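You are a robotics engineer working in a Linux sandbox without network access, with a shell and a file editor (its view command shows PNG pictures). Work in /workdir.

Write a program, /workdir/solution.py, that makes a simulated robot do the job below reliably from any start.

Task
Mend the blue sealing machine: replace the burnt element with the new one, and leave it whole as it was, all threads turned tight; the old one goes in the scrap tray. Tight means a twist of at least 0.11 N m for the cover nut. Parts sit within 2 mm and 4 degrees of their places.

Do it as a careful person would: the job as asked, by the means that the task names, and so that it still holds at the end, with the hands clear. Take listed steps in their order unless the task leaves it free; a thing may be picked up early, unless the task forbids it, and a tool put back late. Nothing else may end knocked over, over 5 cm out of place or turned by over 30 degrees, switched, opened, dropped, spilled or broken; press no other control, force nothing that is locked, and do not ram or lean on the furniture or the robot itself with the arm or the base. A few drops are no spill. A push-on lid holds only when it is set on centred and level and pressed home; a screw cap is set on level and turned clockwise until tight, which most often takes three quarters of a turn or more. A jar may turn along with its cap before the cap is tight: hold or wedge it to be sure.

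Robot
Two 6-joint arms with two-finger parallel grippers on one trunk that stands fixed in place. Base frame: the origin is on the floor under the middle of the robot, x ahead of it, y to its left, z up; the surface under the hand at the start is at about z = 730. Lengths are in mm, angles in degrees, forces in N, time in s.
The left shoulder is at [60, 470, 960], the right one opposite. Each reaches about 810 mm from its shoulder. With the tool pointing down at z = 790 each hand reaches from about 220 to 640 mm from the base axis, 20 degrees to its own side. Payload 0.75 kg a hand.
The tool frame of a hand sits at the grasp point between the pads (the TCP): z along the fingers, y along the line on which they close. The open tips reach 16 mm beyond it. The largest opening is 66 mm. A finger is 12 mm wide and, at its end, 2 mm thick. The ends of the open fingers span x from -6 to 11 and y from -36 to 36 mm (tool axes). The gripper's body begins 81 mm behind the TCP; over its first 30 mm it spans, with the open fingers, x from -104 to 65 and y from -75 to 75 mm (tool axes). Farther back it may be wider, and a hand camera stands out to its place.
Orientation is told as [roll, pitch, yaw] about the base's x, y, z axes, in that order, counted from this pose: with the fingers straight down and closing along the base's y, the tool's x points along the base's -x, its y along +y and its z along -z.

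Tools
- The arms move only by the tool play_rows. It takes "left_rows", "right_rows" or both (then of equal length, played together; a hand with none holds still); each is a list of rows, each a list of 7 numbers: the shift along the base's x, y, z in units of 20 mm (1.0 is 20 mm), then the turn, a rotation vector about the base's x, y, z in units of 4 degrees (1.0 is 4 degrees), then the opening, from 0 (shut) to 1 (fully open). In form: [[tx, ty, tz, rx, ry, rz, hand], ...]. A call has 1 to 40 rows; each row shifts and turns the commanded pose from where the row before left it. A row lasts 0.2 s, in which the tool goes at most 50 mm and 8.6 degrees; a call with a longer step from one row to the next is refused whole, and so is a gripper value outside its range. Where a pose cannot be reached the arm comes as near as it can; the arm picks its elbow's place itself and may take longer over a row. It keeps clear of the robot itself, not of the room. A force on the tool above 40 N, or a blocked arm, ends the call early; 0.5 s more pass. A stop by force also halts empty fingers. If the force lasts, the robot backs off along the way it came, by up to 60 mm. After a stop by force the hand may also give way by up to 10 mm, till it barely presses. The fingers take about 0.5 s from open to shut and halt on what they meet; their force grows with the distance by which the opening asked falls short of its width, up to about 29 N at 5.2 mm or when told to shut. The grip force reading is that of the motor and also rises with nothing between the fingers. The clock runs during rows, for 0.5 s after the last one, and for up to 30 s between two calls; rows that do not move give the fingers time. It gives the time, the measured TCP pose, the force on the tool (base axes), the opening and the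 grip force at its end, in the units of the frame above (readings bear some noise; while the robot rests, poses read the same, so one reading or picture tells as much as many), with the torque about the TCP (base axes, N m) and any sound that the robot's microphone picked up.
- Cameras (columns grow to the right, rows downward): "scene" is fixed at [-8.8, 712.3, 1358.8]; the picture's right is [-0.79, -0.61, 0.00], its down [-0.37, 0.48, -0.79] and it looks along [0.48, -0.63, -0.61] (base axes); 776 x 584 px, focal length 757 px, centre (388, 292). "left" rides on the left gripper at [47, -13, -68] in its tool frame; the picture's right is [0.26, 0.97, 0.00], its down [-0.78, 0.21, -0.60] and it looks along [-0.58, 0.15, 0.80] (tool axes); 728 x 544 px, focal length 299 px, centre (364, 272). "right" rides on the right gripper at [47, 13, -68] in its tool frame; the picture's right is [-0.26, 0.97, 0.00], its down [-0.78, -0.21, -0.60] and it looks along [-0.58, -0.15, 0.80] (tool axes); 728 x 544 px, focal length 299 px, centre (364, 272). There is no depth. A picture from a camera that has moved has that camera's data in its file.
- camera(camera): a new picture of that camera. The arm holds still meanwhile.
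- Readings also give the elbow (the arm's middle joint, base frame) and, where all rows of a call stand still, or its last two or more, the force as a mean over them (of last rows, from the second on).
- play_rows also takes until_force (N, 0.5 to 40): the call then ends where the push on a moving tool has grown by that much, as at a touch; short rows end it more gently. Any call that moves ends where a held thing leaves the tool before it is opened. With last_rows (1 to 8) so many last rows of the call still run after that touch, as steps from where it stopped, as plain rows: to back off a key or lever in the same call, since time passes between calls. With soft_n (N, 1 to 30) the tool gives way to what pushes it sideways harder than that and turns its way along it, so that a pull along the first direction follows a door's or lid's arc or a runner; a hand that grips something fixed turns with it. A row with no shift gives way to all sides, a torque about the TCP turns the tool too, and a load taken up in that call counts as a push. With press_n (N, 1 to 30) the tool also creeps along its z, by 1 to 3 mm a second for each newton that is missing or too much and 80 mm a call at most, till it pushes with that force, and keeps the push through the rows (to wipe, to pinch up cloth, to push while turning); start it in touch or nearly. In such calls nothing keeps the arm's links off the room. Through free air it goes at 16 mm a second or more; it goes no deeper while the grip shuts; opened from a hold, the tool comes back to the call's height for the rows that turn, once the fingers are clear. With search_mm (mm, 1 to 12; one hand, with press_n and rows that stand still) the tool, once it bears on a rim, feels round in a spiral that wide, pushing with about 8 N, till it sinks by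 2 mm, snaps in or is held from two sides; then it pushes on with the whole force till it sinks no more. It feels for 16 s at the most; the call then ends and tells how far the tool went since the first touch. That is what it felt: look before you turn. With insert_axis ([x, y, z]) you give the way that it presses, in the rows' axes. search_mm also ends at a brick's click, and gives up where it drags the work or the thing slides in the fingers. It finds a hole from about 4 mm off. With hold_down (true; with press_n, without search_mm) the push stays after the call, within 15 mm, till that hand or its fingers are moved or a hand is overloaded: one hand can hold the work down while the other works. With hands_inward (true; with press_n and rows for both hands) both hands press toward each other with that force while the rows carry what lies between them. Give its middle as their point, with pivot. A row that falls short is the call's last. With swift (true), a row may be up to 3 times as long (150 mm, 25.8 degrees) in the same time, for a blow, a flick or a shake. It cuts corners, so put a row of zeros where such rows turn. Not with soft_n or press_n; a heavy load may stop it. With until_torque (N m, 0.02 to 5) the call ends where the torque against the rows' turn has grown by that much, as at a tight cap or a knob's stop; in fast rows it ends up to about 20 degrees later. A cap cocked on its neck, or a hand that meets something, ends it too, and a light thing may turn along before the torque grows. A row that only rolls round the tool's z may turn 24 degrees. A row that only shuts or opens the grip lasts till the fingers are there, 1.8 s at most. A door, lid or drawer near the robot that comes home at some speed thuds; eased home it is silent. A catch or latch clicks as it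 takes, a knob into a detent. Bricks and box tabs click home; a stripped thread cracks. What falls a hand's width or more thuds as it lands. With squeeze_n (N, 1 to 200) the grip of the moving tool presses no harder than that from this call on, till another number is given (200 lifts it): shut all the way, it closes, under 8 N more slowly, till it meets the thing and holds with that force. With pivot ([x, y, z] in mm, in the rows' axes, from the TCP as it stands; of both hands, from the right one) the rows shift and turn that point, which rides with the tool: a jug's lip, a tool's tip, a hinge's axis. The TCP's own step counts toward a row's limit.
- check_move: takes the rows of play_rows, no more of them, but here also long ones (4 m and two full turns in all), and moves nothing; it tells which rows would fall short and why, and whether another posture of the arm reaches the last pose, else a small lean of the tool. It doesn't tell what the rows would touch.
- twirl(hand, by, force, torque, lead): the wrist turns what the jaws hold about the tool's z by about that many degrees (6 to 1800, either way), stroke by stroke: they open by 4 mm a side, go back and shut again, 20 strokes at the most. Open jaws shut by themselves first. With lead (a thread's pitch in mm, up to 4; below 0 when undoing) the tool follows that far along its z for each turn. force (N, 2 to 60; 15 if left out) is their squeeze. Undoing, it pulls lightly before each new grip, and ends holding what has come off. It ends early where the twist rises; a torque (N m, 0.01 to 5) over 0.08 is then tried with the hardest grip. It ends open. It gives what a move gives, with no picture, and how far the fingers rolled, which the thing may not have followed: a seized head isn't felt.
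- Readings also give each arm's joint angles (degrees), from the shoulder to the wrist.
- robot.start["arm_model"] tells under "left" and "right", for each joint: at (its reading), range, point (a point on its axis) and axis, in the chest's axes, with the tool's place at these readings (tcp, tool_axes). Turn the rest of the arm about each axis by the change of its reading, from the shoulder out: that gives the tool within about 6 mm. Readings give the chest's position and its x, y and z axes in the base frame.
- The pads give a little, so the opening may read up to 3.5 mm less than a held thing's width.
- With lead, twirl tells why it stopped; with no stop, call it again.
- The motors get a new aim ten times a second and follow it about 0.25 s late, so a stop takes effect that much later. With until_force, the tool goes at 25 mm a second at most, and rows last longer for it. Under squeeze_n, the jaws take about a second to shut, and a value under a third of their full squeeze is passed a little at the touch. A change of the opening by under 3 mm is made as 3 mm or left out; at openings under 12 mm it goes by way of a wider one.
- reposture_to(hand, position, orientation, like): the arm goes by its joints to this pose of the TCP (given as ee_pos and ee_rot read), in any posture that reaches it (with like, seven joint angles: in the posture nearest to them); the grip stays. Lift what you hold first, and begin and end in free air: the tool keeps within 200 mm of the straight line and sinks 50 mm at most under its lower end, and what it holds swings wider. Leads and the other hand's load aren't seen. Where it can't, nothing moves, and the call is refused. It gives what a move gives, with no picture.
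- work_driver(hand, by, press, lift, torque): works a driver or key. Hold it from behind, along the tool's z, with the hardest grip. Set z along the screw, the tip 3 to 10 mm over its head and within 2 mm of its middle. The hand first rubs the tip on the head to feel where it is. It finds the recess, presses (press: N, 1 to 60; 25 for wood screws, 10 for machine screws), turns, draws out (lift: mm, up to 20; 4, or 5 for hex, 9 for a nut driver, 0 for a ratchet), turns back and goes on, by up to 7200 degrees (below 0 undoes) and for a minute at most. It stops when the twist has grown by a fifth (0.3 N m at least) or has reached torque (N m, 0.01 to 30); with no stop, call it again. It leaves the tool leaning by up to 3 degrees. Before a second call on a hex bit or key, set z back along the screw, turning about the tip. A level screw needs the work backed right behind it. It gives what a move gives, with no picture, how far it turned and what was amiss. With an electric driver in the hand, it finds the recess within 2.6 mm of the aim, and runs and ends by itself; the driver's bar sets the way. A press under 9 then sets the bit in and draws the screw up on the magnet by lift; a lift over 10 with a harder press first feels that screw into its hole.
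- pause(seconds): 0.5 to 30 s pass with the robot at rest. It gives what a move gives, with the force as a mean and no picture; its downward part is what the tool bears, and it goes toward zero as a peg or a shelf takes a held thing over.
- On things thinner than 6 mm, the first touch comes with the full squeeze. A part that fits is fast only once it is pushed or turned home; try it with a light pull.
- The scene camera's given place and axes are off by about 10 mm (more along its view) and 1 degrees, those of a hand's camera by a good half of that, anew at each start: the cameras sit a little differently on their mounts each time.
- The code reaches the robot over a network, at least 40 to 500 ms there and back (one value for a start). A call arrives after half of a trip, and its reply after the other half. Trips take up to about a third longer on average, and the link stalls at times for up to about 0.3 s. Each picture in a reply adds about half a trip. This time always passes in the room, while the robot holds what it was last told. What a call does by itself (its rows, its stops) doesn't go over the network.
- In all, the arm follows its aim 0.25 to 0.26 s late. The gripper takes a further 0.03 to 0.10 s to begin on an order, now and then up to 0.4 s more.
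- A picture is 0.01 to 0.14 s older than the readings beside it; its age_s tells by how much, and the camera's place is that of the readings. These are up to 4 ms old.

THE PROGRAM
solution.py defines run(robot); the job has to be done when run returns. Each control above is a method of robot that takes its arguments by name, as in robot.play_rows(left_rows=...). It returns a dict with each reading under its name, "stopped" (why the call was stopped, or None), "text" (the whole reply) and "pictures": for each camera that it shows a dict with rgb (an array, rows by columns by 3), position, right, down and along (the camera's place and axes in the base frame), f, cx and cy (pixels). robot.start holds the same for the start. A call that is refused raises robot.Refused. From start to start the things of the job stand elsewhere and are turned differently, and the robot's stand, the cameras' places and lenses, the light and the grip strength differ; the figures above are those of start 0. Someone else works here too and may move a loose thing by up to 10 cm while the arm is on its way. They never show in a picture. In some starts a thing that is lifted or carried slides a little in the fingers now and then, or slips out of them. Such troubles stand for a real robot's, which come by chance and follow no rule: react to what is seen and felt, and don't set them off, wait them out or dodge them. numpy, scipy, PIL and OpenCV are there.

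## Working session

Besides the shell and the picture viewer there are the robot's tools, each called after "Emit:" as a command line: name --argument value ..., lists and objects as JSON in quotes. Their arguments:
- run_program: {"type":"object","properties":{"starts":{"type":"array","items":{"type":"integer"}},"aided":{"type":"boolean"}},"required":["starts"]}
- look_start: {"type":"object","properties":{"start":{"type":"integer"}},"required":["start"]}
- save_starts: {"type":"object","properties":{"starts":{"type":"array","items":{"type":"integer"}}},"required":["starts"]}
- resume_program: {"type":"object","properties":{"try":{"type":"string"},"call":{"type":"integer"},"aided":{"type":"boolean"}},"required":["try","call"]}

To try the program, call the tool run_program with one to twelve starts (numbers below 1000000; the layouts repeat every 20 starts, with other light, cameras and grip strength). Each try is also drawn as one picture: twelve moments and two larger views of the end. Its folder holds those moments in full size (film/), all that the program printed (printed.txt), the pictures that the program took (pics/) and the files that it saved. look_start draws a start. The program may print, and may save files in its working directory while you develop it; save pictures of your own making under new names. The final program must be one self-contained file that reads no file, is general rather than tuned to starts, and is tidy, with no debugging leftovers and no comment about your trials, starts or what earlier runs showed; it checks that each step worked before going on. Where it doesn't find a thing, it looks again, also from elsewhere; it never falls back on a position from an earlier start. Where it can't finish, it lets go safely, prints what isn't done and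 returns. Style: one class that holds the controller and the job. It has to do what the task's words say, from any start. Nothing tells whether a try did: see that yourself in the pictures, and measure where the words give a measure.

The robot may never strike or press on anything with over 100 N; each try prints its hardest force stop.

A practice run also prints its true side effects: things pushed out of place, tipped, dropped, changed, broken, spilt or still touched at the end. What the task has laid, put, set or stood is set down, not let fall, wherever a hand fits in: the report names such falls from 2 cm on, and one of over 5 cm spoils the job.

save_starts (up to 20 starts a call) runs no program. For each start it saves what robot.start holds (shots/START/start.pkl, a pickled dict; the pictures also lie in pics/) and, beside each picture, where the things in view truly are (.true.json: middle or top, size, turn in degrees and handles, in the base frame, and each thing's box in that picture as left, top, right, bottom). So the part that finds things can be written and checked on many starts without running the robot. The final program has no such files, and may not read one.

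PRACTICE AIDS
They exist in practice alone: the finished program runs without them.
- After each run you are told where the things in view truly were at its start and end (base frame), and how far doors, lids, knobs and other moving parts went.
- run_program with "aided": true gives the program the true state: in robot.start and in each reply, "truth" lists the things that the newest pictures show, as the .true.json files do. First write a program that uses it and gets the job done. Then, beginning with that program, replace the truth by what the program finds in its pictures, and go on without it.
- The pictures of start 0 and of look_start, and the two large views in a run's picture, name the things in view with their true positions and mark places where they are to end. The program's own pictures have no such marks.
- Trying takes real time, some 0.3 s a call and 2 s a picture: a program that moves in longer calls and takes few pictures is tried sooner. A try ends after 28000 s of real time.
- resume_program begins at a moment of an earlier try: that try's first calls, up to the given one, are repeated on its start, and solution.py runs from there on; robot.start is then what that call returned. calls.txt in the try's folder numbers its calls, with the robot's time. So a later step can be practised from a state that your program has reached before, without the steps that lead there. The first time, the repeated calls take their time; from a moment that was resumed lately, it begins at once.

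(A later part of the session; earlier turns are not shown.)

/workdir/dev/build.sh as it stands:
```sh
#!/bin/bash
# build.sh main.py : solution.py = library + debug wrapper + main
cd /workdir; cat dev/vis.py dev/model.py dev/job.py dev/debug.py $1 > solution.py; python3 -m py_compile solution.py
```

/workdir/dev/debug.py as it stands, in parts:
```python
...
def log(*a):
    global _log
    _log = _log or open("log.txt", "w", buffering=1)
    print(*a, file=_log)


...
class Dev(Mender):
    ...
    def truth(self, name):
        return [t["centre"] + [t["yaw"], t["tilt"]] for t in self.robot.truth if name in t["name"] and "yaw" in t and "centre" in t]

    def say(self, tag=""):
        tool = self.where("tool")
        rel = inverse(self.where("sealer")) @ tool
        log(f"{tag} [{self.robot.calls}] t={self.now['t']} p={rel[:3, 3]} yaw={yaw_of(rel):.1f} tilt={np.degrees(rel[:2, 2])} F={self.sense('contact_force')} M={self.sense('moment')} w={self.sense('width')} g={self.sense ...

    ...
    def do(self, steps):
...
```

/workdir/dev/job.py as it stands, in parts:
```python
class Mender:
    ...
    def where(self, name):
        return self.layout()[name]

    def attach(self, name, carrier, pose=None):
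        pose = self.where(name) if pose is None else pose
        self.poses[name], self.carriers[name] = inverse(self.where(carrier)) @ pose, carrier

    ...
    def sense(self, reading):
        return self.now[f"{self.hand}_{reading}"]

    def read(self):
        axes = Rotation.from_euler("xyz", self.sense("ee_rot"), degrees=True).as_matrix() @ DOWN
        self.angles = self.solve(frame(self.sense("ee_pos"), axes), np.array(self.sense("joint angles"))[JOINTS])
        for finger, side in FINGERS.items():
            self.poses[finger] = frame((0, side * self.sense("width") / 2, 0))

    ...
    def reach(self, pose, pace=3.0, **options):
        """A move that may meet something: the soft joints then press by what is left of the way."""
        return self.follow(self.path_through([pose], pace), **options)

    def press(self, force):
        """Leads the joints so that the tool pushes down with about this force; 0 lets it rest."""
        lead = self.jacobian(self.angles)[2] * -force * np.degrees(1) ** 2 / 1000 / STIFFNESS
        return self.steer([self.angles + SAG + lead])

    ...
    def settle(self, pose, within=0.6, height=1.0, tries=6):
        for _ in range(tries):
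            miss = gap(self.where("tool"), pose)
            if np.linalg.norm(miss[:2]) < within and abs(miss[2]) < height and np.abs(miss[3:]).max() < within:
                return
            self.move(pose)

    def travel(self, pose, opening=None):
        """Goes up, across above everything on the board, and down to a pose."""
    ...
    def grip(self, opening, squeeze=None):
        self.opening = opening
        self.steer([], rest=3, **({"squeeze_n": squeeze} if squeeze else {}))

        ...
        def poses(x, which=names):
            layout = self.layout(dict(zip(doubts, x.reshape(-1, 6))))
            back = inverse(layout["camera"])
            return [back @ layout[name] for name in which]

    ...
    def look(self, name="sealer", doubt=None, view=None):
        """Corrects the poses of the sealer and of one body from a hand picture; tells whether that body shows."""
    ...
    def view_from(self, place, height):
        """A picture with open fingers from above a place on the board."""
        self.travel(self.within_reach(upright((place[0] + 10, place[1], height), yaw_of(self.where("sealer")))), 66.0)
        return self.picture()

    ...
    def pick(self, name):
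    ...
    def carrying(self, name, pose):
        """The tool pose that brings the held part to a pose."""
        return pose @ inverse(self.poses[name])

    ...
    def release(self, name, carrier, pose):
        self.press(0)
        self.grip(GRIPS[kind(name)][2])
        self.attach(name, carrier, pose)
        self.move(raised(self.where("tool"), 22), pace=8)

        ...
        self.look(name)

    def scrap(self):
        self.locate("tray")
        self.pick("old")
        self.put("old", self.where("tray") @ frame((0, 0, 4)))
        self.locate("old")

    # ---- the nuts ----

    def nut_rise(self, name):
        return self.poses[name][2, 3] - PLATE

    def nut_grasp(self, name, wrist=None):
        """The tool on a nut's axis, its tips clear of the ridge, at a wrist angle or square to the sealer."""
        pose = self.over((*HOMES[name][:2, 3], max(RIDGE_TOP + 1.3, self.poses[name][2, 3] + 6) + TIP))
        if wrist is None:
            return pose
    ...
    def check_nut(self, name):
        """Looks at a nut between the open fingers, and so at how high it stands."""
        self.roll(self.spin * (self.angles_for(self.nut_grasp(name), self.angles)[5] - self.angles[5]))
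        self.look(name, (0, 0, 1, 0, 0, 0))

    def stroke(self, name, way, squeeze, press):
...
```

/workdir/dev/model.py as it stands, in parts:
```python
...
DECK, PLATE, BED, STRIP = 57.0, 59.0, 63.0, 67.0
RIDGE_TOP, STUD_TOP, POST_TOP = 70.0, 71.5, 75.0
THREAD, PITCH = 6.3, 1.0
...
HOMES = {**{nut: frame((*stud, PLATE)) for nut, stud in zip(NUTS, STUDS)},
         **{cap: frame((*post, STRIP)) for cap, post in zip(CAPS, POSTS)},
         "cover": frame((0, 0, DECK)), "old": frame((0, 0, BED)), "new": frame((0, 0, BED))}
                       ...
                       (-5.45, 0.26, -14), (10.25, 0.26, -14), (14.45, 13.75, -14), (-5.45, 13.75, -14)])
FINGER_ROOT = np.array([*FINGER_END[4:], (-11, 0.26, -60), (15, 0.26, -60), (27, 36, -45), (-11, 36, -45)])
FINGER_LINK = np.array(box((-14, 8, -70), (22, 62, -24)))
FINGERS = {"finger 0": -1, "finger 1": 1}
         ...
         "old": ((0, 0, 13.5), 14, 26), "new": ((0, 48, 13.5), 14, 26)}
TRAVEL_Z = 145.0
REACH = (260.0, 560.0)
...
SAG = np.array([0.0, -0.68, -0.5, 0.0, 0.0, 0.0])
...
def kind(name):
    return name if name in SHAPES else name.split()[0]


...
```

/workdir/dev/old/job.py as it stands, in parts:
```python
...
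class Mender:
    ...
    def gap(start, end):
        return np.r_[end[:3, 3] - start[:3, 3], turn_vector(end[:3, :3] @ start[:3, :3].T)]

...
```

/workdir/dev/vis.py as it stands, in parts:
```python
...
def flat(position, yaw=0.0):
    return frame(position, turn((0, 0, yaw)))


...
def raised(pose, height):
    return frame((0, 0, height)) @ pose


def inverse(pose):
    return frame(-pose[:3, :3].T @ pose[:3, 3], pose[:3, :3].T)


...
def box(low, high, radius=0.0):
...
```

View /tmp/a.png

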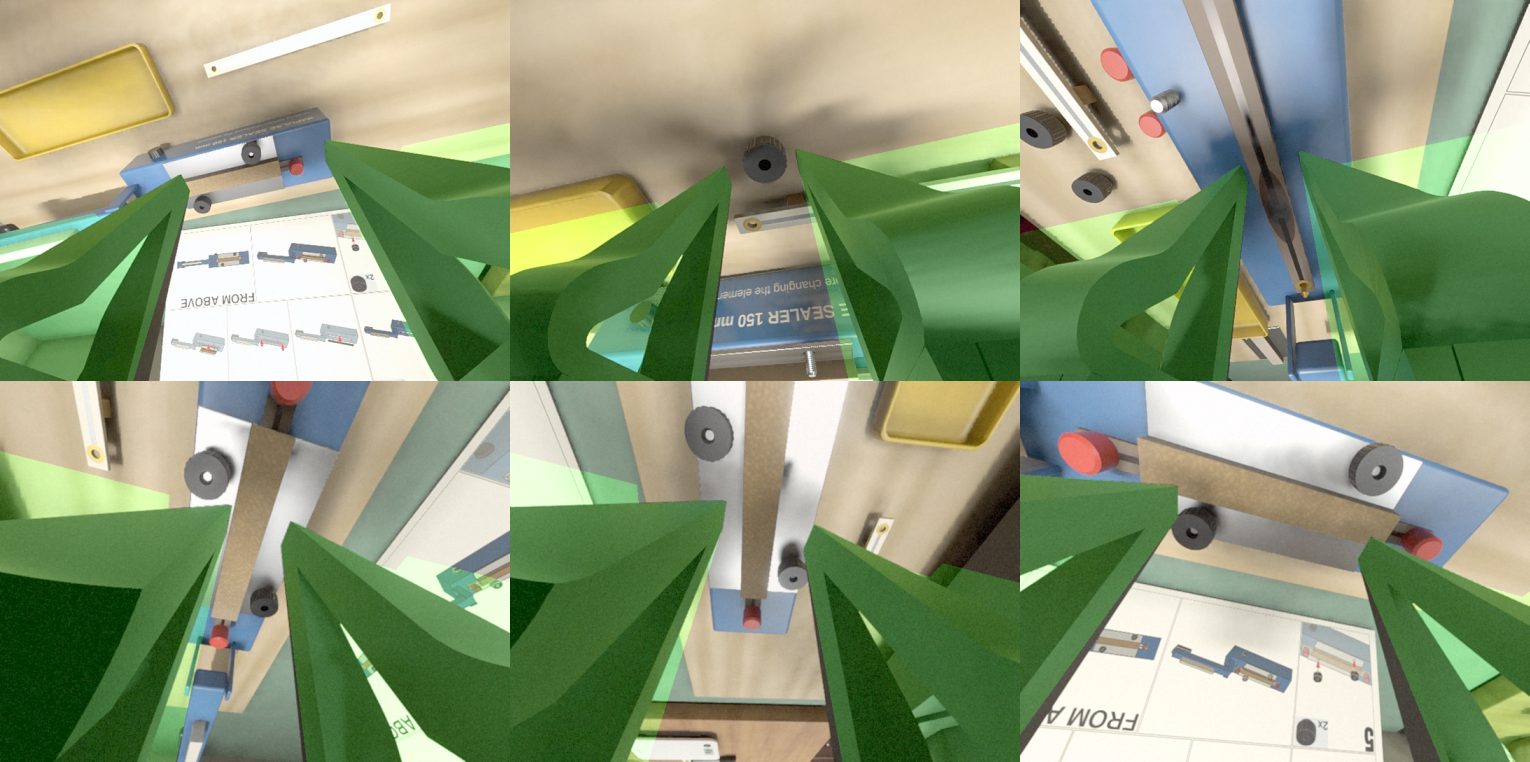

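```bash
cd /workdir/dev && python3 - <<'E'
s=open('model.py').read()
s=s.replace('box((-14, 8, -70), (22, 62, -24))','box((-14, 8, -70), (12, 62, -24))')
s=s.replace('(-11, 0.26, -60), (15, 0.26, -60)','(-20, 0.26, -60), (15, 0.26, -60)')
s=s.replace('''TRAVEL_Z =''','''# Heights of a part's underside: where it meets the tips of its pins, and where it comes to rest on them.
SEATS = {"nut": (STUD_TOP, PLATE + THREAD), "cap": (POST_TOP, STRIP), "cover": (STUD_TOP, DECK), "new": (POST_TOP, BED)}
TRAVEL_Z =''')
open('model.py','w').write(s)
s=open('job.py').read()
s=s.replace('''    # ---- the nuts ----
''','''    def seat_pose(self, name, height, shift=(0, 0)):
        """The tool pose that holds a part over its place on the sealer, its underside at a height."""
        yaw = -90 if name == "cap 1" else 0
        return self.carrying(name, self.where("sealer") @ flat((*(HOMES[name][:2, 3] + shift), height), yaw))

    def on_sealer(self, name):
        return inverse(self.where("sealer")) @ self.where(name)

    def insert(self, name):
        entry, seat = SEATS[kind(name)]
        self.travel(self.seat_pose(name, entry + 30, (-60, 0) if name == "cover" else (0, 0)))
        self.look(name)
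        for attempt in range(8):
            self.settle(self.seat_pose(name, entry + 6), within=1.5, height=2, tries=2)
            self.look(name)
            self.settle(self.seat_pose(name, entry + 2.5), within=0.5, height=1.2, tries=5)
            self.look(name)
            log("   before", gap(HOMES[name], self.on_sealer(name)))
            self.reach(self.seat_pose(name, entry - 4), pace=1.5)
            self.look(name)
            log("   after", gap(HOMES[name], self.on_sealer(name)))
            if self.on_sealer(name)[2, 3] < entry - 2:
                self.reach(self.seat_pose(name, seat - 1.5), pace=1.5)
                self.look(name)
                log("   down", gap(HOMES[name], self.on_sealer(name)))
                return
            self.press(0)
        raise RuntimeError(f"the {name} does not go on")

    # ---- the nuts ----
''')
open('job.py','w').write(s)
s=open('debug.py').read()
s=s.replace('''g={self.sense('gripper_force')}")''','''g={self.sense('gripper_force')} lag={self.aim - self.angles - SAG}")''')
open('debug.py','w').write(s)
E
cat > m3.py <<'E'
class X(Dev):
    def fit_new(m):
        m.poses["new"]=flat((-115,110,14))
        m.pick("new"); m.look("new"); m.insert("new"); log(m.truth("new el"),m.truth("blue"))
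        m.release("new","sealer",m.where("sealer")@HOMES["new"]); m.look()
        m.look("new",(0.4,0.4,1,1,0,0.2),view=m.view_from(m.where("sealer")[:3,3],140)); log(m.truth("new el"),m.truth("blue"))
    def fit_cap(m,name):
        m.pick(name); m.look(name); m.insert(name); log(m.truth("terminal"),m.truth("blue"))
        for f in (6,10,14,18,24,30):
            m.press(f); m.look(name); log("   press",f,gap(HOMES[name],m.on_sealer(name)),m.truth("terminal"))
        m.release(name,"sealer",m.where("sealer")@HOMES[name]); m.look(name,(0.3,0.3,2,0,0,0)); log(m.truth("terminal"),m.truth("blue"))
    def fit_cover(m):
        name="cover"
        m.pick(name); m.look(name); m.insert(name); log(m.truth("non-st"),m.truth("blue"))
        m.release(name,"sealer",m.where("sealer")@HOMES[name])
        m.look(name,(1,1,1,0.5,0.5,0.6),view=m.view_from(m.where("sealer")[:3,3],140)); log(m.truth("non-st"),m.truth("blue"))
    def fit_nut(m,name):
        m.pick(name); m.look(name); m.insert(name); log(m.truth("cover nut"),m.truth("blue"))
        m.press(0); m.grip(30); m.attach(name,"sealer",m.where("sealer")@raised(HOMES[name],THREAD))
        m.check_nut(name); log(m.truth("cover nut"),m.truth("blue"))
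    def spin(m,name,n="5"):
        pass
    def down(m,name):
        for k in range(6):
            m.stroke(name,-1,8,6); m.check_nut(name); log("   rise",m.nut_rise(name),m.truth("cover nut"),m.truth("blue"))
def run(robot):
    m=X(robot,'013_start7/scrap')
    m.do([("fit_new",),("fit_cap","cap 0"),("fit_cap","cap 1"),("fit_cover",),("fit_nut","nut 0"),("down","nut 0")])
E
./build.sh dev/m3.py; tail -2 ../runs/013_start7/calls.txt | cut -c1-200
```

```text
355 661.9 s play_rows
356 662.1 s camera
```

Emit:
resume_program --try "013_start7" --call 356 --aided true

```text
start 7: the program ran to its end; ended at 976 s after 235 calls; force stops 0; side effects: seal cover is still touched; picture: runs/014_start7/film.png
truly, at the start (base frame, mm): new element middle [315.0, -50.0, 756.0], turned -90.0 degrees; non-stick cover middle [430.0, -160.0, 803.0], turned -90.0 degrees; terminal cap middle [430.0, -72.0, 815.0], turned -90.0 degrees; terminal cap middle [430.0, -248.0, 815.0], turned -90.0 degrees; cover nut middle [402.0, -118.0, 807.0], turned -90.0 degrees; cover nut middle [458.0, -202.0, 807.0], turned -90.0 degrees; burnt element middle [430.0, -160.0, 805.0], turned -90.0 degrees; scrap tray top [310.0, -330.0, 744.0], turned -90.0 degrees; sealing machine arm middle [430.0, -412.0, 843.0], turned to 178.0 degrees (shut 0.0, open 178.0); blue sealing machine middle [426.0, -160.0, 794.0], turned -90.0 degrees; sealer repair work board middle [355.0, -180.0, 742.0], turned -90.0 degrees; scrap tray middle [310.0, -330.0, 751.0], turned -90.0 degrees; sealer repair leaflet middle [673.0, -128.0, 863.0], turned -95.0 degrees
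truly, at the end (base frame, mm): new element middle [426.0, -161.0, 805.0], turned -88.0 degrees; non-stick cover middle [427.0, -159.0, 816.0], turned -87.0 degrees; terminal cap middle [424.0, -72.0, 815.0], turned -89.0 degrees; terminal cap middle [429.0, -248.0, 815.0], turned -89.0 degrees; cover nut middle [278.0, -122.0, 748.0], turned 31.0 degrees; cover nut middle [277.0, -170.0, 748.0], turned 98.0 degrees; burnt element middle [310.0, -330.0, 746.0], turned -90.0 degrees; scrap tray top [310.0, -330.0, 744.0], turned -90.0 degrees; blue sealing machine middle [422.0, -160.0, 794.0], turned -88.0 degrees; sealer repair work board middle [355.0, -180.0, 742.0], turned -90.0 degrees; scrap tray middle [310.0, -330.0, 751.0], turned -90.0 degrees; sealer repair leaflet middle [673.0, -128.0, 863.0], turned -95.0 degrees; sealing machine arm middle [434.0, -413.0, 843.0], turned to 178.0 degrees (shut 0.0, open 178.0); kitchen scale middle [600.0, 500.0, 769.0], turned -90.0 degrees
truly, parts that move: sealing machine arm turns from 0 (shut) to 178 (open) degrees: 178 at the start, 178 to 178 on the way, 178 at the end
FAILED fit_cover RuntimeError('the cover does not go on')
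```

```bash
cd /workdir; cut -c1-215 runs/014_start7/log.txt | sed 's/ t=[0-9.]*//; s/board:0.00/b/' | sed -n '1,125p'
```

```text
== step fit_new
      . [357] p=[-99.52 111.03 141.01] yaw=-0.5 tilt=[-0.43 -0.35] F=[-5.2, -9.7, -0.8] M=[0.05, -0.1, 0.13] w=65.7 g=0.0 lag=[ 0.4   0.58 -1.05  0.03  0.17  0.07]
look 69 [358] b[-0.58 -0.12  0.01] sealer:0.88[ 1.01 -0.18  0.01] new:0.97[ 0.65 -0.05  0.19  0.08] len=431
      . [359] p=[-107.82  161.44   52.8 ] yaw=-91.9 tilt=[ 0.57 -0.68] F=[0.9, 1.9, 2.3] M=[-0.07, 0.01, 0.0] w=25.8 g=0.1 lag=[-0.12  0.59  0.5   0.62 -0.56 -0.78]
look 70 [360] b[-0.28 -0.48  0.1 ] sealer:0.00[0. 0. 0.] new:1.00[-0.37 -0.14 -0.2  -0.02] len=237
      . [361] p=[-111.5   161.08   38.44] yaw=-91.5 tilt=[-0.28 -0.18] F=[-1.4, -2.0, 3.4] M=[-0.04, -0.03, -0.05] w=25.8 g=0.1 lag=[-0.35  0.67  0.02  0.28 -0.06 -0.76]
      . [362] p=[-108.6   162.28   42.57] yaw=-91.3 tilt=[ 0.31 -0.28] F=[-0.5, 0.6, -0.5] M=[-0.04, 0.09, -0.07] w=25.8 g=0.1 lag=[-0.58 -0.59  0.12  0.4  -0.42 -0.79]
      . [363] p=[-108.25  162.7    42.22] yaw=-91.5 tilt=[0.11 0.02] F=[0.1, 2.1, -1.0] M=[0.09, -0.06, 0.01] w=25.8 g=0.1 lag=[-0.52 -0.67  0.79  0.55 -0.47 -0.73]
look 71 [364] b[-0.12 -0.63  0.1 ] sealer:0.00[0. 0. 0.] new:0.94[-0.24 -0.09 -0.08  0.09] len=241
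      . [365] p=[-109.27  161.2    24.09] yaw=-91.4 tilt=[-0.24  0.07] F=[0.2, 2.7, 2.1] M=[-0.09, -0.01, -0.05] w=25.8 g=0.1 lag=[-0.38  0.37  0.36  0.18  0.07 -0.41]
      . [366] p=[-108.51  159.13   24.78] yaw=-91.7 tilt=[ 0.02 -0.65] F=[-1.3, -1.7, -3.0] M=[0.03, 0.06, 0.08] w=25.8 g=0.1 lag=[-0.14 -0.92 -0.21  0.34 -0.18 -0.18]
      . [367] p=[-108.51  160.95   25.46] yaw=-91.3 tilt=[-0.15 -0.13] F=[-1.7, -2.7, -3.2] M=[-0.07, -0.09, -0.04] w=25.8 g=0.1 lag=[-0.1  -1.09 -0.15  0.38 -0.19 -0.36]
look 72 [368] b[-0.11 -0.87  0.06] sealer:0.00[0. 0. 0.] new:0.90[ 0.12 -0.31 -0.08  0.11] len=246
      . [369] p=[-108.35  161.73   26.8 ] yaw=-91.3 tilt=[-0.18  0.31] F=[2.3, 3.4, -0.4] M=[-0.11, -0.03, -0.08] w=12.9 g=33.0 lag=[-0.1  -0.83 -0.05  0.27 -0.13 -0.31]
      . [370] p=[-108.28  161.33   39.71] yaw=-91.2 tilt=[-0.31  0.13] F=[-0.1, 0.3, -4.9] M=[0.08, -0.12, -0.05] w=12.9 g=32.7 lag=[-0.03 -1.24 -0.09  0.25  0.1  -0.13]
look 73 [371] b[-0. -0. -0.] sealer:0.00[0. 0. 0.] new:0.83[-0.57  0.65  0.21 -0.13  0.02  0.23] len=125
      . [372] p=[  3.81  49.25 124.19] yaw=-90.2 tilt=[-0.08  1.24] F=[0.5, 1.6, 2.7] M=[-0.1, 0.04, -0.07] w=12.9 g=33.0 lag=[-0.1   0.7   1.31 -0.12 -0.61 -0.04]
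look 74 [373] b[-0.75  0.18  0.08] sealer:0.97[-1.15  1.02 -0.19] new:0.68[ 0.34 -0.02  0.86  1.17 -0.01 -0.28] len=283
      . [374] p=[ 2.6  44.78 92.06] yaw=-90.1 tilt=[-0.27 -0.41] F=[1.3, 0.1, 2.9] M=[0.0, 0.09, 0.06] w=12.9 g=33.1 lag=[ 0.59  0.91  0.16 -0.44  0.01  0.75]
      . [375] p=[-0.78 46.64 88.73] yaw=-90.2 tilt=[-0.38 -0.93] F=[-6.8, -7.8, 1.4] M=[0.15, -0.04, 0.07] w=12.9 g=32.5 lag=[ 0.47  0.71 -0.58 -0.44  0.28  0.39]
look 75 [376] b[-0.74  0.19  0.  ] sealer:1.00[ 0.19 -1.74  0.07] new:0.55[ 0.25  0.29  1.11  0.68 -0.02 -0.25] len=248
      . [377] p=[ 0.69 48.77 86.13] yaw=-89.6 tilt=[-0.03 -1.43] F=[-5.4, -5.9, 1.5] M=[0.01, 0.1, -0.14] w=12.9 g=33.0 lag=[ 0.38  0.61 -0.26 -0.32  0.17 -0.19]
      . [378] p=[-0.61 48.44 85.17] yaw=-89.9 tilt=[-0.35 -1.34] F=[8.6, 8.7, -2.5] M=[-0.08, -0.01, 0.1] w=12.9 g=32.2 lag=[ 0.11 -0.65  0.18 -0.12  0.35  0.14]
      . [379] p=[-0.83 48.14 85.85] yaw=-89.8 tilt=[-0.24 -1.44] F=[9.2, 9.7, -3.0] M=[-0.01, 0.07, -0.06] w=12.9 g=32.8 lag=[ 0.05 -0.72  0.1  -0.47  0.41 -0.35]
      . [380] p=[-0.12 47.31 88.9 ] yaw=-89.5 tilt=[-0.13 -1.92] F=[-2.1, -1.9, -4.0] M=[0.01, -0.1, -0.07] w=12.9 g=33.3 lag=[-0.11 -0.69 -0.16 -0.02 -0.39 -0.36]
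      . [381] p=[ 0.36 50.5  88.47] yaw=-89.6 tilt=[-0.04 -1.02] F=[2.2, 4.3, 0.8] M=[-0.12, 0.01, -0.08] w=12.9 g=32.8 lag=[-0.2  -0.09  0.58 -0.15 -0.32 -0.24]
look 76 [382] b[-0.51  0.14 -0.01] sealer:1.00[0.12 0.03 0.04] new:0.63[-0.11 -0.31 -0.39 -0.77  0.01  0.25] len=245
   before [ 0.5   2.19 15.15 -0.33 -0.12  0.34]
      . [383] p=[-0.48 49.   79.91] yaw=-89.8 tilt=[-0.13 -0.69] F=[-1.4, -1.3, 2.6] M=[-0.07, -0.02, -0.09] w=12.9 g=33.3 lag=[-0.34  0.4   0.55  0.12 -0.16 -0.34]
look 77 [384] b[-0.22  0.18 -0.11] sealer:0.95[-0.21  0.53 -0.06] new:0.55[ 0.   -0.04  0.13 -0.15  0.01  0.02] len=247
   after [-0.09  0.33  6.4  -0.24  0.07  0.25]
      . [385] p=[ 0.07 48.59 73.21] yaw=-89.9 tilt=[-0.22 -0.55] F=[-2.3, -1.4, 6.0] M=[-0.17, -0.01, 0.19] w=12.9 g=33.2 lag=[-0.38  0.59  0.8   0.13 -0.66  0.37]
look 78 [386] b[-0.6   0.23 -0.22] sealer:0.92[ 0.22  0.64 -0.03] new:0.57[-0.05 -2.8   0.01 -0.24  0.    0.01] len=256
   down [-0.09 -2.95  0.25 -0.35  0.18  0.15]
[[426.0, -160.0, 805.0, -88.0, 0]] [[422.0, -160.0, 794.0, -88.0, 0]]
      . [387] p=[-0.14 47.82 73.66] yaw=-89.8 tilt=[-0.44 -0.69] F=[-5.8, -4.9, -0.2] M=[0.14, -0.03, 0.03] w=12.9 g=33.2 lag=[ 0.01 -0.04  0.1   0.   -0.2   0.01]
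      . [388] p=[-0.42 48.23 73.87] yaw=-89.9 tilt=[-0.44 -0.59] F=[-0.9, -2.0, 0.6] M=[-0.1, 0.01, -0.04] w=25.8 g=0.0 lag=[-0.02  0.    0.06 -0.08 -0.14 -0.08]
      . [389] p=[-2.96 46.44 90.61] yaw=-89.9 tilt=[-0.98 -1.06] F=[0.1, 0.4, -5.4] M=[0.06, -0.14, -0.04] w=25.8 g=0.0 lag=[-0.05 -1.05 -0.42 -0.08 -0.04 -0.16]
look 79 [390] b[-0.27 -0.02 -1.02] sealer:0.86[ 0.31 -0.49  0.08] len=350
      . [391] p=[  0.04  47.44 146.25] yaw=-90.3 tilt=[-1.58 -0.52] F=[0.1, 0.0, -4.6] M=[0.03, -0.11, 0.12] w=25.8 g=0.0 lag=[ 0.15 -0.96  0.03 -0.1  -0.04  0.14]
      . [392] p=[  9.83   1.97 144.97] yaw=-0.1 tilt=[-0.28  0.6 ] F=[0.9, 2.3, 3.7] M=[-0.09, 0.03, -0.08] w=65.7 g=0.0 lag=[-0.25  0.68  0.9  -0.62 -0.97 -0.07]
look 80 [393] b[0.06 0.16 0.08] sealer:0.94[-0.72  0.24  0.08] new:0.61[-0.41 -0.08 -0.01 -0.41 -0.17] len=493
[[426.0, -161.0, 805.0, -88.0, 0]] [[422.0, -160.0, 794.0, -88.0, 0]]
== checkpoint fit_new 393 722.2
== step fit_cap_cap0
      . [394] p=[-59.51  60.25 143.98] yaw=-0.1 tilt=[-0.55  0.03] F=[5.8, 5.6, 0.0] M=[-0.12, 0.04, 0.14] w=65.7 g=0.0 lag=[ 0.48 -0.56  0.64 -0.41 -0.5   0.84]
look 81 [395] b[-0.39  0.06  0.26] sealer:0.85[ 0.42 -0.07 -0.08] cap 0:0.98[-0.1   0.29  0.  ] len=269
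      . [396] p=[-70.96  62.91  44.74] yaw=-0.5 tilt=[-0.23  0.17] F=[1.1, 1.0, 3.4] M=[-0.07, 0.05, -0.06] w=26.7 g=0.0 lag=[ 0.44  0.47  1.11 -0.72 -0.69  0.2 ]
look 82 [397] b[-1.04  0.08  0.48] sealer:0.68[ 2.5  -1.32 -0.65] cap 0:0.86[-0.05 -0.28  0.08] len=143
      . [398] p=[-76.08  60.37  31.63] yaw=0.1 tilt=[0.13 0.  ] F=[1.3, 2.1, 2.3] M=[-0.06, 0.08, 0.09] w=26.7 g=0.1 lag=[-0.12  0.79 -0.03 -0.33  0.24  0.55]
      . [399] p=[-78.89  58.34  30.07] yaw=0.2 tilt=[-0.77 -0.59] F=[-7.0, -6.5, 2.2] M=[0.03, -0.1, -0.07] w=26.7 g=0.0 lag=[-0.2   0.66 -0.67 -0.22 -0.07  0.09]
      . [400] p=[-75.42  61.21  32.66] yaw=0.2 tilt=[-0.18 -0.18] F=[1.8, 2.2, -4.7] M=[-0.06, 0.06, 0.08] w=26.7 g=0.0 lag=[-0.26 -0.63 -0.44 -0.48 -0.32  0.81]
look 83 [401] b[-0.02  0.05  0.06] sealer:0.47[-0.93  0.4  -0.  ] cap 0:0.87[-0.26 -0.03  0.03] len=133
      . [402] p=[-72.93  60.08  20.46] yaw=-0.5 tilt=[0.34 0.39] F=[1.7, 0.6, 3.0] M=[-0.03, 0.13, 0.02] w=26.7 g=0.1 lag=[ 0.33  1.07 -0.36 -0.43  0.3   0.3 ]
      . [403] p=[-75.01  57.31  16.07] yaw=-0.1 tilt=[-0.46 -0.7 ] F=[-6.6, -7.3, 3.0] M=[0.05, -0.1, -0.06] w=26.7 g=0.0 lag=[ 0.47  0.53 -0.68 -0.14 -0.08 -0.21]
      . [404] p=[-75.65  60.8   16.21] yaw=-0.1 tilt=[-0.26 -0.  ] F=[0.4, -1.0, -3.2] M=[-0.11, 0.0, -0.02] w=26.7 g=0.2 lag=[ 0.35 -0.75 -0.69 -0.2   0.19 -0.05]
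look 84 [405] b[0.25 0.06 0.06] sealer:0.07[ 0.54  0.08 -0.07] cap 0:0.91[-0.17  0.3   0.02] len=50
      . [406] p=[-76.03  61.43  16.64] yaw=-0.1 tilt=[-0.36  0.08] F=[-1.9, -1.8, 0.1] M=[0.04, -0.11, -0.03] w=14.7 g=32.9 lag=[ 0.33 -0.69 -0.49 -0.39  0.09  0.05]
      . [407] p=[-76.21  62.02  30.76] yaw=0.0 tilt=[-0.61 -0.18] F=[0.4, -0.2, -4.4] M=[0.05, -0.13, -0.02] w=14.7 g=32.8 lag=[ 0.29 -1.21 -0.05 -0.43 -0.17  0.24]
look 85 [408] b[ 0.06 -0.01  0.01] sealer:0.42[ 0.1   0.05 -0.04] cap 0:0.73[0.08 0.02 0.3 ] len=59
      . [409] p=[ -1.01  92.77 125.03] yaw=0.4 tilt=[0.26 0.55] F=[1.5, 1.2, 3.2] M=[-0.08, 0.04, -0.08] w=14.7 g=33.1 lag=[-0.35  0.33  1.14 -0.3  -0.27 -0.19]
look 86 [410] b[-0.17 -0.12 -0.14] sealer:0.70[-1.17  1.29  0.68] cap 0:0.59[ 0.54 -0.22 -1.09] len=441
      . [411] p=[-2.94 85.59 95.22] yaw=-0.2 tilt=[-0.43 -0.17] F=[-0.5, -2.1, 2.4] M=[0.04, 0.04, -0.03] w=14.7 g=33.3 lag=[ 0.17  0.54 -0.22 -0.28  0.17 -0.34]
      . [412] p=[-5.66 85.55 94.93] yaw=-0.3 tilt=[-1.24 -0.26] F=[-9.2, -10.0, 0.7] M=[0.0, -0.1, -0.08] w=14.7 g=33.3 lag=[ 0.26  0.54 -0.89 -0.36 -0.02 -0.37]
look 87 [413] b[-0.22 -0.08  0.1 ] sealer:0.94[-0.41 -0.32 -0.11] cap 0:0.55[ 0.12 -0.04 -0.23] len=301
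      . [414] p=[-1.51 88.42 95.11] yaw=0.5 tilt=[-0.08  0.01] F=[-4.6, -5.9, 1.0] M=[-0.05, 0.12, 0.02] w=14.7 g=32.6 lag=[ 0.18  0.47 -0.37 -0.18 -0.02  0.05]
      . [415] p=[-2.85 89.7  95.5 ] yaw=-0.0 tilt=[-0.49  0.4 ] F=[4.6, 6.1, -1.3] M=[0.03, -0.11, 0.12] w=14.7 g=33.0 lag=[ 0.01 -0.81  0.36 -0.28  0.1   0.51]
      . [416] p=[-2.1  88.65 95.33] yaw=-0.2 tilt=[-0.2   0.09] F=[5.5, 5.7, -1.3] M=[0.03, 0.06, 0.08] w=14.7 g=33.6 lag=[-0.06 -0.83  0.49 -0.33  0.04  0.27]
      . [417] p=[-3.03 87.99 95.04] yaw=-0.2 tilt=[-0.4  -0.01] F=[5.9, 6.8, -2.0] M=[-0.06, -0.03, -0.05] w=14.7 g=33.0 lag=[-0.16 -0.79  0.44  0.09 -0.   -0.53]
look 88 [418] b[-0.44 -0.05 -0.02] sealer:0.92[0.05 0.35 0.03] cap 0:0.54[ 0.08 -0.04 -0.14] len=318
   before [-0.21 -0.61 10.64 -0.13  0.16 -0.19]
      . [419] p=[-2.96 88.42 88.94] yaw=0.3 tilt=[-0.49  0.26] F=[1.2, 0.2, 3.2] M=[-0.02, 0.13, -0.11] w=14.7 g=32.8 lag=[ 0.08  0.54  0.42 -0.32 -0.04 -0.14]
look 89 [420] b[-0.43  0.11  0.07] sealer:0.94[0.12 0.29 0.08] cap 0:0.46[ 0.11 -0.06 -0.08] len=272
   after [-0.31  0.07  4.04  0.03  0.05  0.19]
      . [421] p=[-2.97 87.97 84.99] yaw=0.2 tilt=[-0.4  0.1] F=[-1.9, -2.6, 4.8] M=[-0.11, 0.02, 0.04] w=14.7 g=33.0 lag=[ 0.07  0.77  0.44 -0.42 -0.25  0.51]
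look 90 [422] b[-0.69  0.25  0.19] sealer:0.93[ 0.06 -0.12  0.07] cap 0:0.33[-0.    0.08 -0.06] len=258
   down [-0.27 -0.05  0.37 -0.12 -0.07  0.09]
[[424.0, -72.0, 816.0, -88.0, 1], [354.0, -136.0, 748.0, 1.0, 0]] [[422.0, -160.0, 794.0, -88.0, 0]]
      . [423] p=[-2.97 88.4  85.03] yaw=0.1 tilt=[-0.29  0.06] F=[2.4, 1.8, 6.2] M=[-0.15, 0.05, 0.04] w=14.7 g=33.1 lag=[0.03 0.72 0.34 0.18 0.1  0.05]
look 91 [424] b[-0.55  0.2   0.21] sealer:0.93[-0.05 -0.08 -0.02] cap 0:0.34[ 0.05  0.09 -0.16] len=258
   press 6 [-0.18  0.11  0.3   0.02 -0.1   0.12] [[424.0, -72.0, 816.0, -88.0, 1], [354.0, -136.0, 748.0, 1.0, 0]]
      . [425] p=[-2.98 88.54 84.79] yaw=-0.2 tilt=[-0.46  0.3 ] F=[5.6, 5.4, 8.4] M=[-0.11, -0.02, -0.05] w=14.7 g=33.7 lag=[ 0.1   1.13  0.68  0.11  0.01 -0.09]
look 92 [426] b[-0.54  0.2   0.2 ] sealer:0.92[-0.04  0.01 -0.02] cap 0:0.31[ 0.08  0.01 -0.07] len=254
   press 10 [-0.19  0.27  0.12  0.21  0.12 -0.16] [[424.0, -72.0, 816.0, -89.0, 1], [354.0, -136.0, 748.0, 1.0, 0]]
   [427] heard: snap
      . [427] p=[-2.54 88.03 83.79] yaw=-0.3 tilt=[-0.48  0.4 ] F=[4.9, 3.2, 10.9] M=[-0.12, 0.02, 0.05] w=14.7 g=33.2 lag=[0.09 1.63 0.71 0.43 0.28 0.01]
look 93 [428] b[-0.68  0.23  0.21] sealer:0.92[ 0.1  -0.11 -0.01] cap 0:0.33[ 0.08 -0.01 -0.07] len=253
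   press 14 [ 0.08 -0.07 -0.77  0.29  0.1  -0.26] [[424.0, -72.0, 815.0, -89.0, 1], [354.0, -136.0, 748.0, 1.0, 0]]
      . [429] p=[-2.54 88.1  83.75] yaw=-0.7 tilt=[-0.66  0.77] F=[1.5, 0.0, 16.1] M=[-0.04, -0.14, 0.12] w=14.7 g=33.0 lag=[ 0.17  2.19  0.95  0.17  0.29 -0.07]
look 94 [430] b[-0.75  0.2   0.16] sealer:0.92[ 0.13 -0.07 -0.03] cap 0:0.24[ 0.19 -0.05 -0.09] len=250
   press 18 [ 0.03 -0.01 -0.8   0.72  0.36 -0.63] [[425.0, -72.0, 815.0, -89.0, 0], [354.0, -136.0, 748.0, 1.0, 0]]
      . [431] p=[-2.82 87.96 83.73] yaw=-0.8 tilt=[-0.9   1.21] F=[-0.1, -2.1, 18.8] M=[0.05, -0.15, 0.01] w=14.7 g=33.2 lag=[0.15 2.96 1.22 0.19 0.38 0.11]
look 95 [432] b[-0.74  0.2   0.09] sealer:0.93[ 0.14 -0.05  0.07] cap 0:0.28[ 0.44  0.03 -0.1 ] len=246
   press 24 [-0.17 -0.01 -0.95  1.12  0.61 -0.9 ] [[424.0, -72.0, 815.0, -89.0, 0], [354.0, -136.0, 748.0, 1.0, 0]]
      . [433] p=[-3.22 88.05 82.58] yaw=-1.2 tilt=[-1.15  1.61] F=[5.0, 4.5, 26.8] M=[-0.14, 0.0, 0.02] w=14.7 g=33.0 lag=[ 0.12  3.58  1.54  0.11  0.56 -0.03]
look 96 [434] b[-0.64  0.08  0.06] sealer:0.92[ 0.05 -0.06 -0.08] cap 0:0.23[ 1.09 -0.31  0.96] len=235
   press 30 [-0.82  0.06 -2.01  1.63  0.84 -1.13] [[424.0, -72.0, 815.0, -89.0, 1], [354.0, -136.0, 748.0, 1.0, 0]]
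      . [435] p=[-3.81 88.03 82.78] yaw=-1.2 tilt=[-0.97  2.02] F=[9.5, 9.9, 2.6] M=[-0.35, 0.09, 0.08] w=14.7 g=32.8 lag=[-0.02  0.33 -0.61 -0.07  0.64 -0.  ]
      . [436] p=[-4.7  88.18 83.62] yaw=-1.3 tilt=[-1.17  2.13] F=[2.4, 1.5, 0.4] M=[0.09, 0.0, 0.0] w=26.7 g=0.1 lag=[-0.02  0.46 -0.7  -0.29  0.53 -0.01]
      . [437] p=[-7.46 85.96 94.26] yaw=-1.3 tilt=[-2.33  0.98] F=[0.5, -0.8, -4.7] M=[0.09, -0.09, 0.07] w=26.7 g=0.0 lag=[-0.03 -1.   -0.49 -0.31  0.13  0.39]
look 97 [438] b[-0.84  0.12  0.07] sealer:0.93[-0.33  0.2   0.09] cap 0:0.60[ 0.1   0.13 -0.64] len=290
[[424.0, -72.0, 815.0, -89.0, 0], [354.0, -136.0, 748.0, 1.0, 0]] [[422.0, -160.0, 794.0, -88.0, 0]]
== checkpoint fit_cap_cap0 438 775.2
== step fit_cap_cap1
      . [439] p=[ -7.32  85.93 149.1 ] yaw=-1.6 tilt=[-2.3   0.79] F=[0.0, -0.6, -4.6] M=[0.1, -0.03, 0.11] w=26.7 g=0.0 lag=[-0.06 -0.69 -0.19 -0.19 -0.39  0.25]
      . [440] p=[-60.5   29.43 151.39] yaw=-0.1 tilt=[0.44 0.83] F=[7.6, 8.8, -1.7] M=[-0.04, 0.11, -0.15] w=65.7 g=0.1 lag=[ 0.3  -0.56  0.86 -0.59 -0.55 -0.24]
look 98 [441] b[-0.41 -0.07  0.14] sealer:0.81[-0.32 -0.06 -0.09] cap 1:1.00[0.31 0.11 0.01] len=276
      . [442] p=[-71.27  26.38  46.05] yaw=-0.2 tilt=[0.49 0.31] F=[0.7, -0.3, 3.3] M=[-0.12, 0.06, -0.04] w=26.7 g=0.1 lag=[ 0.12  0.83  0.31 -0.25  0.09  0.2 ]
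look 99 [443] b[-1.1  0.2  0.5] sealer:0.72[ 2.53 -0.11 -0.58] cap 1:0.91[0.03 0.04 0.1 ] len=108
      . [444] p=[-75.56  27.17  32.4 ] yaw=0.3 tilt=[0.39 0.31] F=[-3.2, -3.1, 4.0] M=[-0.1, 0.01, -0.06] w=26.7 g=0.1 lag=[-0.33  0.84 -0.35  0.15  0.54 -0.28]
      . [445] p=[-77.67  25.13  31.53] yaw=-0.1 tilt=[-0.42 -0.2 ] F=[-5.1, -4.3, 1.4] M=[0.04, -0.12, 0.15] w=26.7 g=0.1 lag=[-0.44  0.7  -0.49 -0.08  0.17  0.37]
      . [446] p=[-76.19  24.67  32.01] yaw=0.0 tilt=[-0.22 -0.29] F=[-1.5, -0.2, -4.0] M=[0.1, -0.01, 0.04] w=26.7 g=0.0 lag=[-0.44 -0.6  -0.51 -0.3  -0.13  0.16]
look 100 [447] b[0.04 0.08 0.08] sealer:0.47[-0.91 -0.01 -0.17] cap 1:0.80[-0.24 -0.09  0.04] len=109
      . [448] p=[-73.02  24.55  19.02] yaw=-0.2 tilt=[0.2  0.08] F=[-1.6, -2.0, 2.3] M=[0.11, -0.06, 0.0] w=26.7 g=0.1 lag=[ 0.2   0.7   0.17 -0.21  0.09  0.42]
      . [449] p=[-74.68  23.76  18.75] yaw=-0.2 tilt=[-0.31 -0.22] F=[-3.6, -5.0, 2.5] M=[0.04, -0.08, -0.02] w=26.7 g=0.1 lag=[ 0.38  0.45 -0.07  0.04 -0.22 -0.25]
      . [450] p=[-74.27  26.55  18.92] yaw=0.1 tilt=[0.3  0.18] F=[5.5, 4.8, -3.7] M=[-0.02, 0.0, 0.13] w=26.7 g=0.1 lag=[ 0.26 -0.64  0.12 -0.2   0.13  0.42]
look 101 [451] b[ 0.26 -0.03  0.06] sealer:0.02[ 0.21  0.01 -0.02] cap 1:0.83[-0.29  0.18  0.  ] len=46
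      . [452] p=[-74.68  26.32  18.98] yaw=0.1 tilt=[0.27 0.18] F=[4.7, 4.4, 0.3] M=[0.03, -0.04, 0.1] w=15.0 g=32.9 lag=[ 0.21 -0.59  0.08 -0.11  0.05  0.3 ]
      . [453] p=[-75.39  26.12  34.9 ] yaw=0.1 tilt=[0.02 0.03] F=[0.5, 0.1, -5.1] M=[0.02, -0.1, 0.02] w=15.0 g=32.9 lag=[ 0.22 -0.7  -0.27 -0.18 -0.19  0.25]
look 102 [454] b[-0.04 -0.   -0.  ] sealer:0.30[-0.06 -0.    0.  ] cap 1:0.71[-0.17 -0.03 -0.03] len=54
      . [455] p=[  0.02 -88.01 125.89] yaw=-90.1 tilt=[ 0.77 -0.78] F=[0.5, 0.2, 2.2] M=[-0.03, 0.11, 0.08] w=15.0 g=33.4 lag=[-0.46  0.88  0.17  0.5  -0.22 -0.4 ]
look 103 [456] b[-0.09  0.14  0.06] sealer:0.83[-1.73  0.45  0.77] cap 1:0.99[-0.15 -0.03 -0.04] len=269
      . [457] p=[  0.08 -89.31  99.05] yaw=-90.2 tilt=[ 0.33 -0.36] F=[0.4, 1.8, 2.8] M=[-0.1, 0.06, -0.06] w=15.0 g=33.3 lag=[-0.41  0.85  0.01  0.63  0.05 -0.65]
look 104 [458] b[-0.22  0.14  0.21] sealer:0.81[-0.49 -0.11  0.09] cap 1:0.95[-0.05 -0.06  0.26] len=239
      . [459] p=[  0.56 -88.31  96.11] yaw=-90.2 tilt=[ 0.39 -0.17] F=[-4.3, -2.2, 1.5] M=[-0.08, 0.07, -0.02] w=15.0 g=32.6 lag=[-0.43  0.87 -0.55  0.47  0.05 -0.81]
```

```bash
cd /workdir; cut -c1-215 runs/014_start7/log.txt | sed 's/ t=[0-9.]*//; s/board:0.00/b/' | sed -n '126,400p' | grep -v '^      \.' | cut -c1-150 | head -75; grep -n "heard" runs/014_start7/log.txt; python3 dev/lk.py 3 0.85 014_start7:73,74,76,78,80,88
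```

```text
look 105 [464] b[-0.12  0.1   0.22] sealer:0.83[-0.02  0.12 -0.04] cap 1:0.93[ 0.13 -0.06 -0.38] len=233
   before [ -1.65  -1.57   9.57  -0.35   0.1  -90.22]
look 106 [466] b[-0.25  0.09  0.31] sealer:0.86[ 0.16 -0.32 -0.03] cap 1:0.97[-0.07  0.07  0.4 ] len=228
   after [ -0.28   0.25   4.05  -0.28  -0.14 -89.92]
look 107 [468] b[-0.09  0.16  0.28] sealer:0.83[0.07 0.35 0.01] cap 1:0.95[-0.17  0.1   0.33] len=227
   down [  0.62   0.99   2.54   0.04  -0.1  -89.84]
[[425.0, -72.0, 815.0, -89.0, 0], [430.0, -248.0, 816.0, -88.0, 0]] [[422.0, -160.0, 794.0, -88.0, 0]]
look 108 [470] b[-0.11  0.12  0.27] sealer:0.85[-0.09 -0.12  0.03] cap 1:0.91[-0.05  0.06  0.14] len=228
   press 6 [  0.49   0.91   2.73  -0.09  -0.06 -89.87] [[425.0, -72.0, 815.0, -89.0, 0], [430.0, -248.0, 816.0, -88.0, 0]]
look 109 [472] b[-0.11  0.14  0.26] sealer:0.84[0.01 0.11 0.01] cap 1:0.91[-0.05  0.01  0.09] len=228
   press 10 [  0.29   0.88   2.87  -0.14  -0.07 -90.28] [[425.0, -72.0, 815.0, -89.0, 0], [429.0, -248.0, 816.0, -88.0, 0]]
look 110 [474] b[-0.31  0.11  0.24] sealer:0.85[ 0.08 -0.31 -0.01] cap 1:0.97[ 0.3  -0.15 -0.69] len=227
   press 14 [ -0.37   0.44   2.03  -0.3   -0.04 -90.66] [[425.0, -72.0, 815.0, -89.0, 0], [429.0, -248.0, 816.0, -89.0, 0]]
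   [475] heard: snap
look 111 [476] b[-0.19  0.18  0.31] sealer:0.83[-0.16  0.01 -0.02] cap 1:0.97[ 0.15 -0.05 -0.27] len=225
   press 18 [ -0.07   0.38   0.85  -0.46   0.02 -90.85] [[424.0, -72.0, 815.0, -89.0, 0], [429.0, -248.0, 815.0, -89.0, 0]]
look 112 [478] b[-0.39  0.1   0.24] sealer:0.84[ 0.08 -0.21  0.01] cap 1:0.97[ 0.08 -0.02 -0.11] len=226
   press 24 [ -0.11   0.31   0.73  -0.47   0.15 -91.15] [[424.0, -72.0, 815.0, -89.0, 0], [429.0, -248.0, 815.0, -89.0, 0]]
look 113 [480] b[-0.26  0.19  0.24] sealer:0.83[0.07 0.16 0.02] cap 1:0.98[-0.2   0.13  0.58] len=227
   press 30 [  0.04   0.53   1.19  -0.38   0.55 -91.57] [[424.0, -72.0, 815.0, -89.0, 0], [429.0, -248.0, 815.0, -89.0, 0]]
look 114 [484] b[-0.27 -0.01  0.08] sealer:0.82[-0.23  0.19  0.04] cap 1:0.95[0.08 0.38 1.23] len=242
[[424.0, -72.0, 815.0, -89.0, 0], [429.0, -248.0, 815.0, -89.0, 0]] [[422.0, -160.0, 794.0, -88.0, 0]]
== checkpoint fit_cap_cap1 484 832.3
== step fit_cover
look 115 [488] b[ 0.23 -0.05 -0.37] sealer:0.00[0. 0. 0.] cover:0.95[-0.05 -0.15  0.01  0.11] len=243
look 116 [490] b[-0.36  0.12  0.59] sealer:0.00[0. 0. 0.] cover:0.85[ 0.24  0.36 -0.02 -0.11] len=231
look 117 [492] b[-0.    0.14  0.61] sealer:0.00[0. 0. 0.] cover:0.83[-0.07 -0.07 -0.    0.  ] len=229
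look 118 [495] b[-0.3   0.13  0.74] sealer:0.00[0. 0. 0.] cover:0.75[-0.03 -0.31 -0.02 -0.04] len=215
look 119 [498] b[0. 0. 0.] sealer:0.00[0. 0. 0.] cover:0.72[ 0.28 -0.96  0.76 -0.82 -0.09 -0.07] len=206
look 120 [500] b[-0.25 -0.04 -0.74] sealer:0.84[ 1.49 -0.41 -0.12] cover:0.72[-0.09 -0.12 -0.18  0.5  -0.16 -0.22] len=374
look 121 [503] b[-0.35 -0.12 -0.  ] sealer:0.49[-1.59  0.56  0.37] cover:0.83[-0.07  0.05 -0.09  0.03  0.08 -0.03] len=225
look 122 [509] b[-0.43 -0.22  0.1 ] sealer:0.57[-0.74  1.05  0.3 ] cover:0.81[-0.01 -0.04 -0.02  0.02  0.01 -0.  ] len=226
   before [ 1.93 -0.05 18.85  0.51 -0.49 -0.3 ]
look 123 [511] b[-0.87 -0.21  0.1 ] sealer:0.76[ 1.32 -1.12 -0.58] cover:0.79[ 0.01 -0.02  0.    0.02  0.04 -0.02] len=242
   after [ 0.55 -1.32 13.63 -0.08 -0.27  0.45]
look 124 [514] b[-0.46 -0.2   0.09] sealer:0.52[-0.94  1.06  0.45] cover:0.81[ 0.    0.05  0.01 -0.03 -0.    0.02] len=225
look 125 [520] b[-0.28 -0.22  0.11] sealer:0.62[-0.04  0.66  0.15] cover:0.81[-0.01 -0.04 -0.02 -0.01 -0.04  0.  ] len=229
   before [ 1.09  0.33 16.37  0.2  -0.51 -0.11]
look 126 [522] b[-0.15 -0.27  0.12] sealer:0.74[ 0.03  0.05 -0.02] cover:0.80[-0.01  0.12  0.02  0.1   0.07  0.02] len=243
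   after [ 1.6   1.96 14.2   0.76 -0.57  0.2 ]
look 127 [526] b[-0.04 -0.21  0.09] sealer:0.52[-0.28  0.03  0.27] cover:0.83[-0.01 -0.12 -0.01  0.15  0.03  0.01] len=225
look 128 [530] b[ 0.06 -0.23  0.11] sealer:0.56[-0.33 -0.12  0.13] cover:0.82[ 0.01  0.07  0.   -0.03  0.08 -0.01] len=227
   before [ 0.55 -0.26 17.3  -0.26 -0.03 -0.43]
look 129 [532] b[-0.34 -0.3   0.03] sealer:0.74[ 1.94 -0.04 -0.98] cover:0.80[-0.04  0.06 -0.02  0.51  0.25  0.04] len=238
   after [-1.05  0.84 14.12  0.71  0.08  0.96]
look 130 [536] b[-0.04 -0.22  0.07] sealer:0.50[-1.   -0.15  0.52] cover:0.82[ 0.    0.01  0.02 -0.03 -0.02  0.01] len=225
look 131 [540] b[-0.02 -0.25  0.11] sealer:0.59[-0.55 -0.02  0.17] cover:0.83[-0.    0.04  0.01  0.    0.03 -0.01] len=228
   before [ 0.38  0.45 16.73 -0.07  0.03 -0.09]
look 132 [542] b[-0.21 -0.26  0.13] sealer:0.71[0.11 0.36 0.02] cover:0.81[-0.03  0.02 -0.02  0.16  0.06  0.01] len=243
   after [ 2.35  1.38 14.33  0.7  -0.44 -0.03]
look 133 [546] b[ 0.08 -0.23  0.12] sealer:0.49[-0.3   0.04  0.11] cover:0.85[-0.01 -0.01  0.01  0.1   0.05  0.02] len=224
look 134 [552] b[-0.09 -0.24  0.12] sealer:0.58[-0.19  0.24  0.13] cover:0.84[-0.   -0.01 -0.02  0.04  0.09 -0.03] len=228
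   before [ 0.29 -0.57 16.32  0.01 -0.09 -0.14]
look 135 [554] b[-0.14 -0.26  0.12] sealer:0.69[ 0.3   0.14 -0.11] cover:0.83[-0.03  0.29  0.02  0.24  0.14  0.06] len=230
   after [-0.36  0.49 13.81  0.67 -0.16  0.19]
look 136 [558] b[ 0.04 -0.23  0.12] sealer:0.52[-0.33  0.05  0.09] cover:0.85[-0.01 -0.21 -0.03  0.06 -0.02 -0.01] len=226
look 137 [564] b[ 0.06 -0.23  0.11] sealer:0.53[-0.3  -0.03  0.11] cover:0.83[-0.   -0.06 -0.01  0.03  0.01 -0.01] len=226
   before [-1.13 -1.46 16.61 -0.38  0.37 -0.09]
look 138 [566] b[ 0.07 -0.3   0.17] sealer:0.66[ 0.37 -0.07 -0.09] cover:0.82[-0.03  0.77  0.14  0.5   0.37  0.08] len=232
   after [ 0.47 -0.01 13.92  0.29  0.37  0.07]
look 139 [570] b[ 0.18 -0.23  0.12] sealer:0.46[-0.08 -0.21  0.09] cover:0.87[-0.01 -0.13 -0.06  0.01 -0.07 -0.  ] len=220
look 140 [576] b[ 0.09 -0.24  0.13] sealer:0.56[-0.11 -0.04 -0.05] cover:0.86[-0.   -0.18 -0.03  0.07  0.03 -0.03] len=224
   before [ 1.17 -0.53 16.91 -0.   -0.31 -0.08]
look 141 [578] b[ 0.19 -0.29  0.13] sealer:0.69[ 0.16 -0.33 -0.15] cover:0.83[-0.04  0.02 -0.    0.4   0.13  0.03] len=240
   after [ 0.67 -0.02 14.13  0.74 -0.29 -0.02]
look 142 [582] b[-0.05 -0.23  0.14] sealer:0.51[-0.22  0.46  0.07] cover:0.86[-0.   -0.19 -0.04  0.06 -0.04 -0.01] len=223
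look 143 [588] b[ 0.02 -0.26  0.13] sealer:0.56[-0.1  -0.05  0.1 ] cover:0.86[-0.   -0.04 -0.    0.02 -0.   -0.01] len=226
   before [ 0.3   0.9  18.03  0.19 -0.11  0.03]
look 144 [590] b[-1.25 -0.19  0.17] sealer:0.77[ 1.73 -2.28 -1.04] cover:0.84[ 0.01  0.16  0.02 -0.07  0.    0.01] len=240
   after [ 0.54  0.77 14.36 -0.05 -0.46  1.06]
Traceback (most recent call last):
  File "solution.py", line 1055, in do
    getattr(self, step)(*arguments)
    ~~~~~~~~~~~~~~~~~~~^^^^^^^^^^^^
  File "solution.py", line 1075, in fit_cover
85:   [427] heard: snap
148:   [475] heard: snap
```

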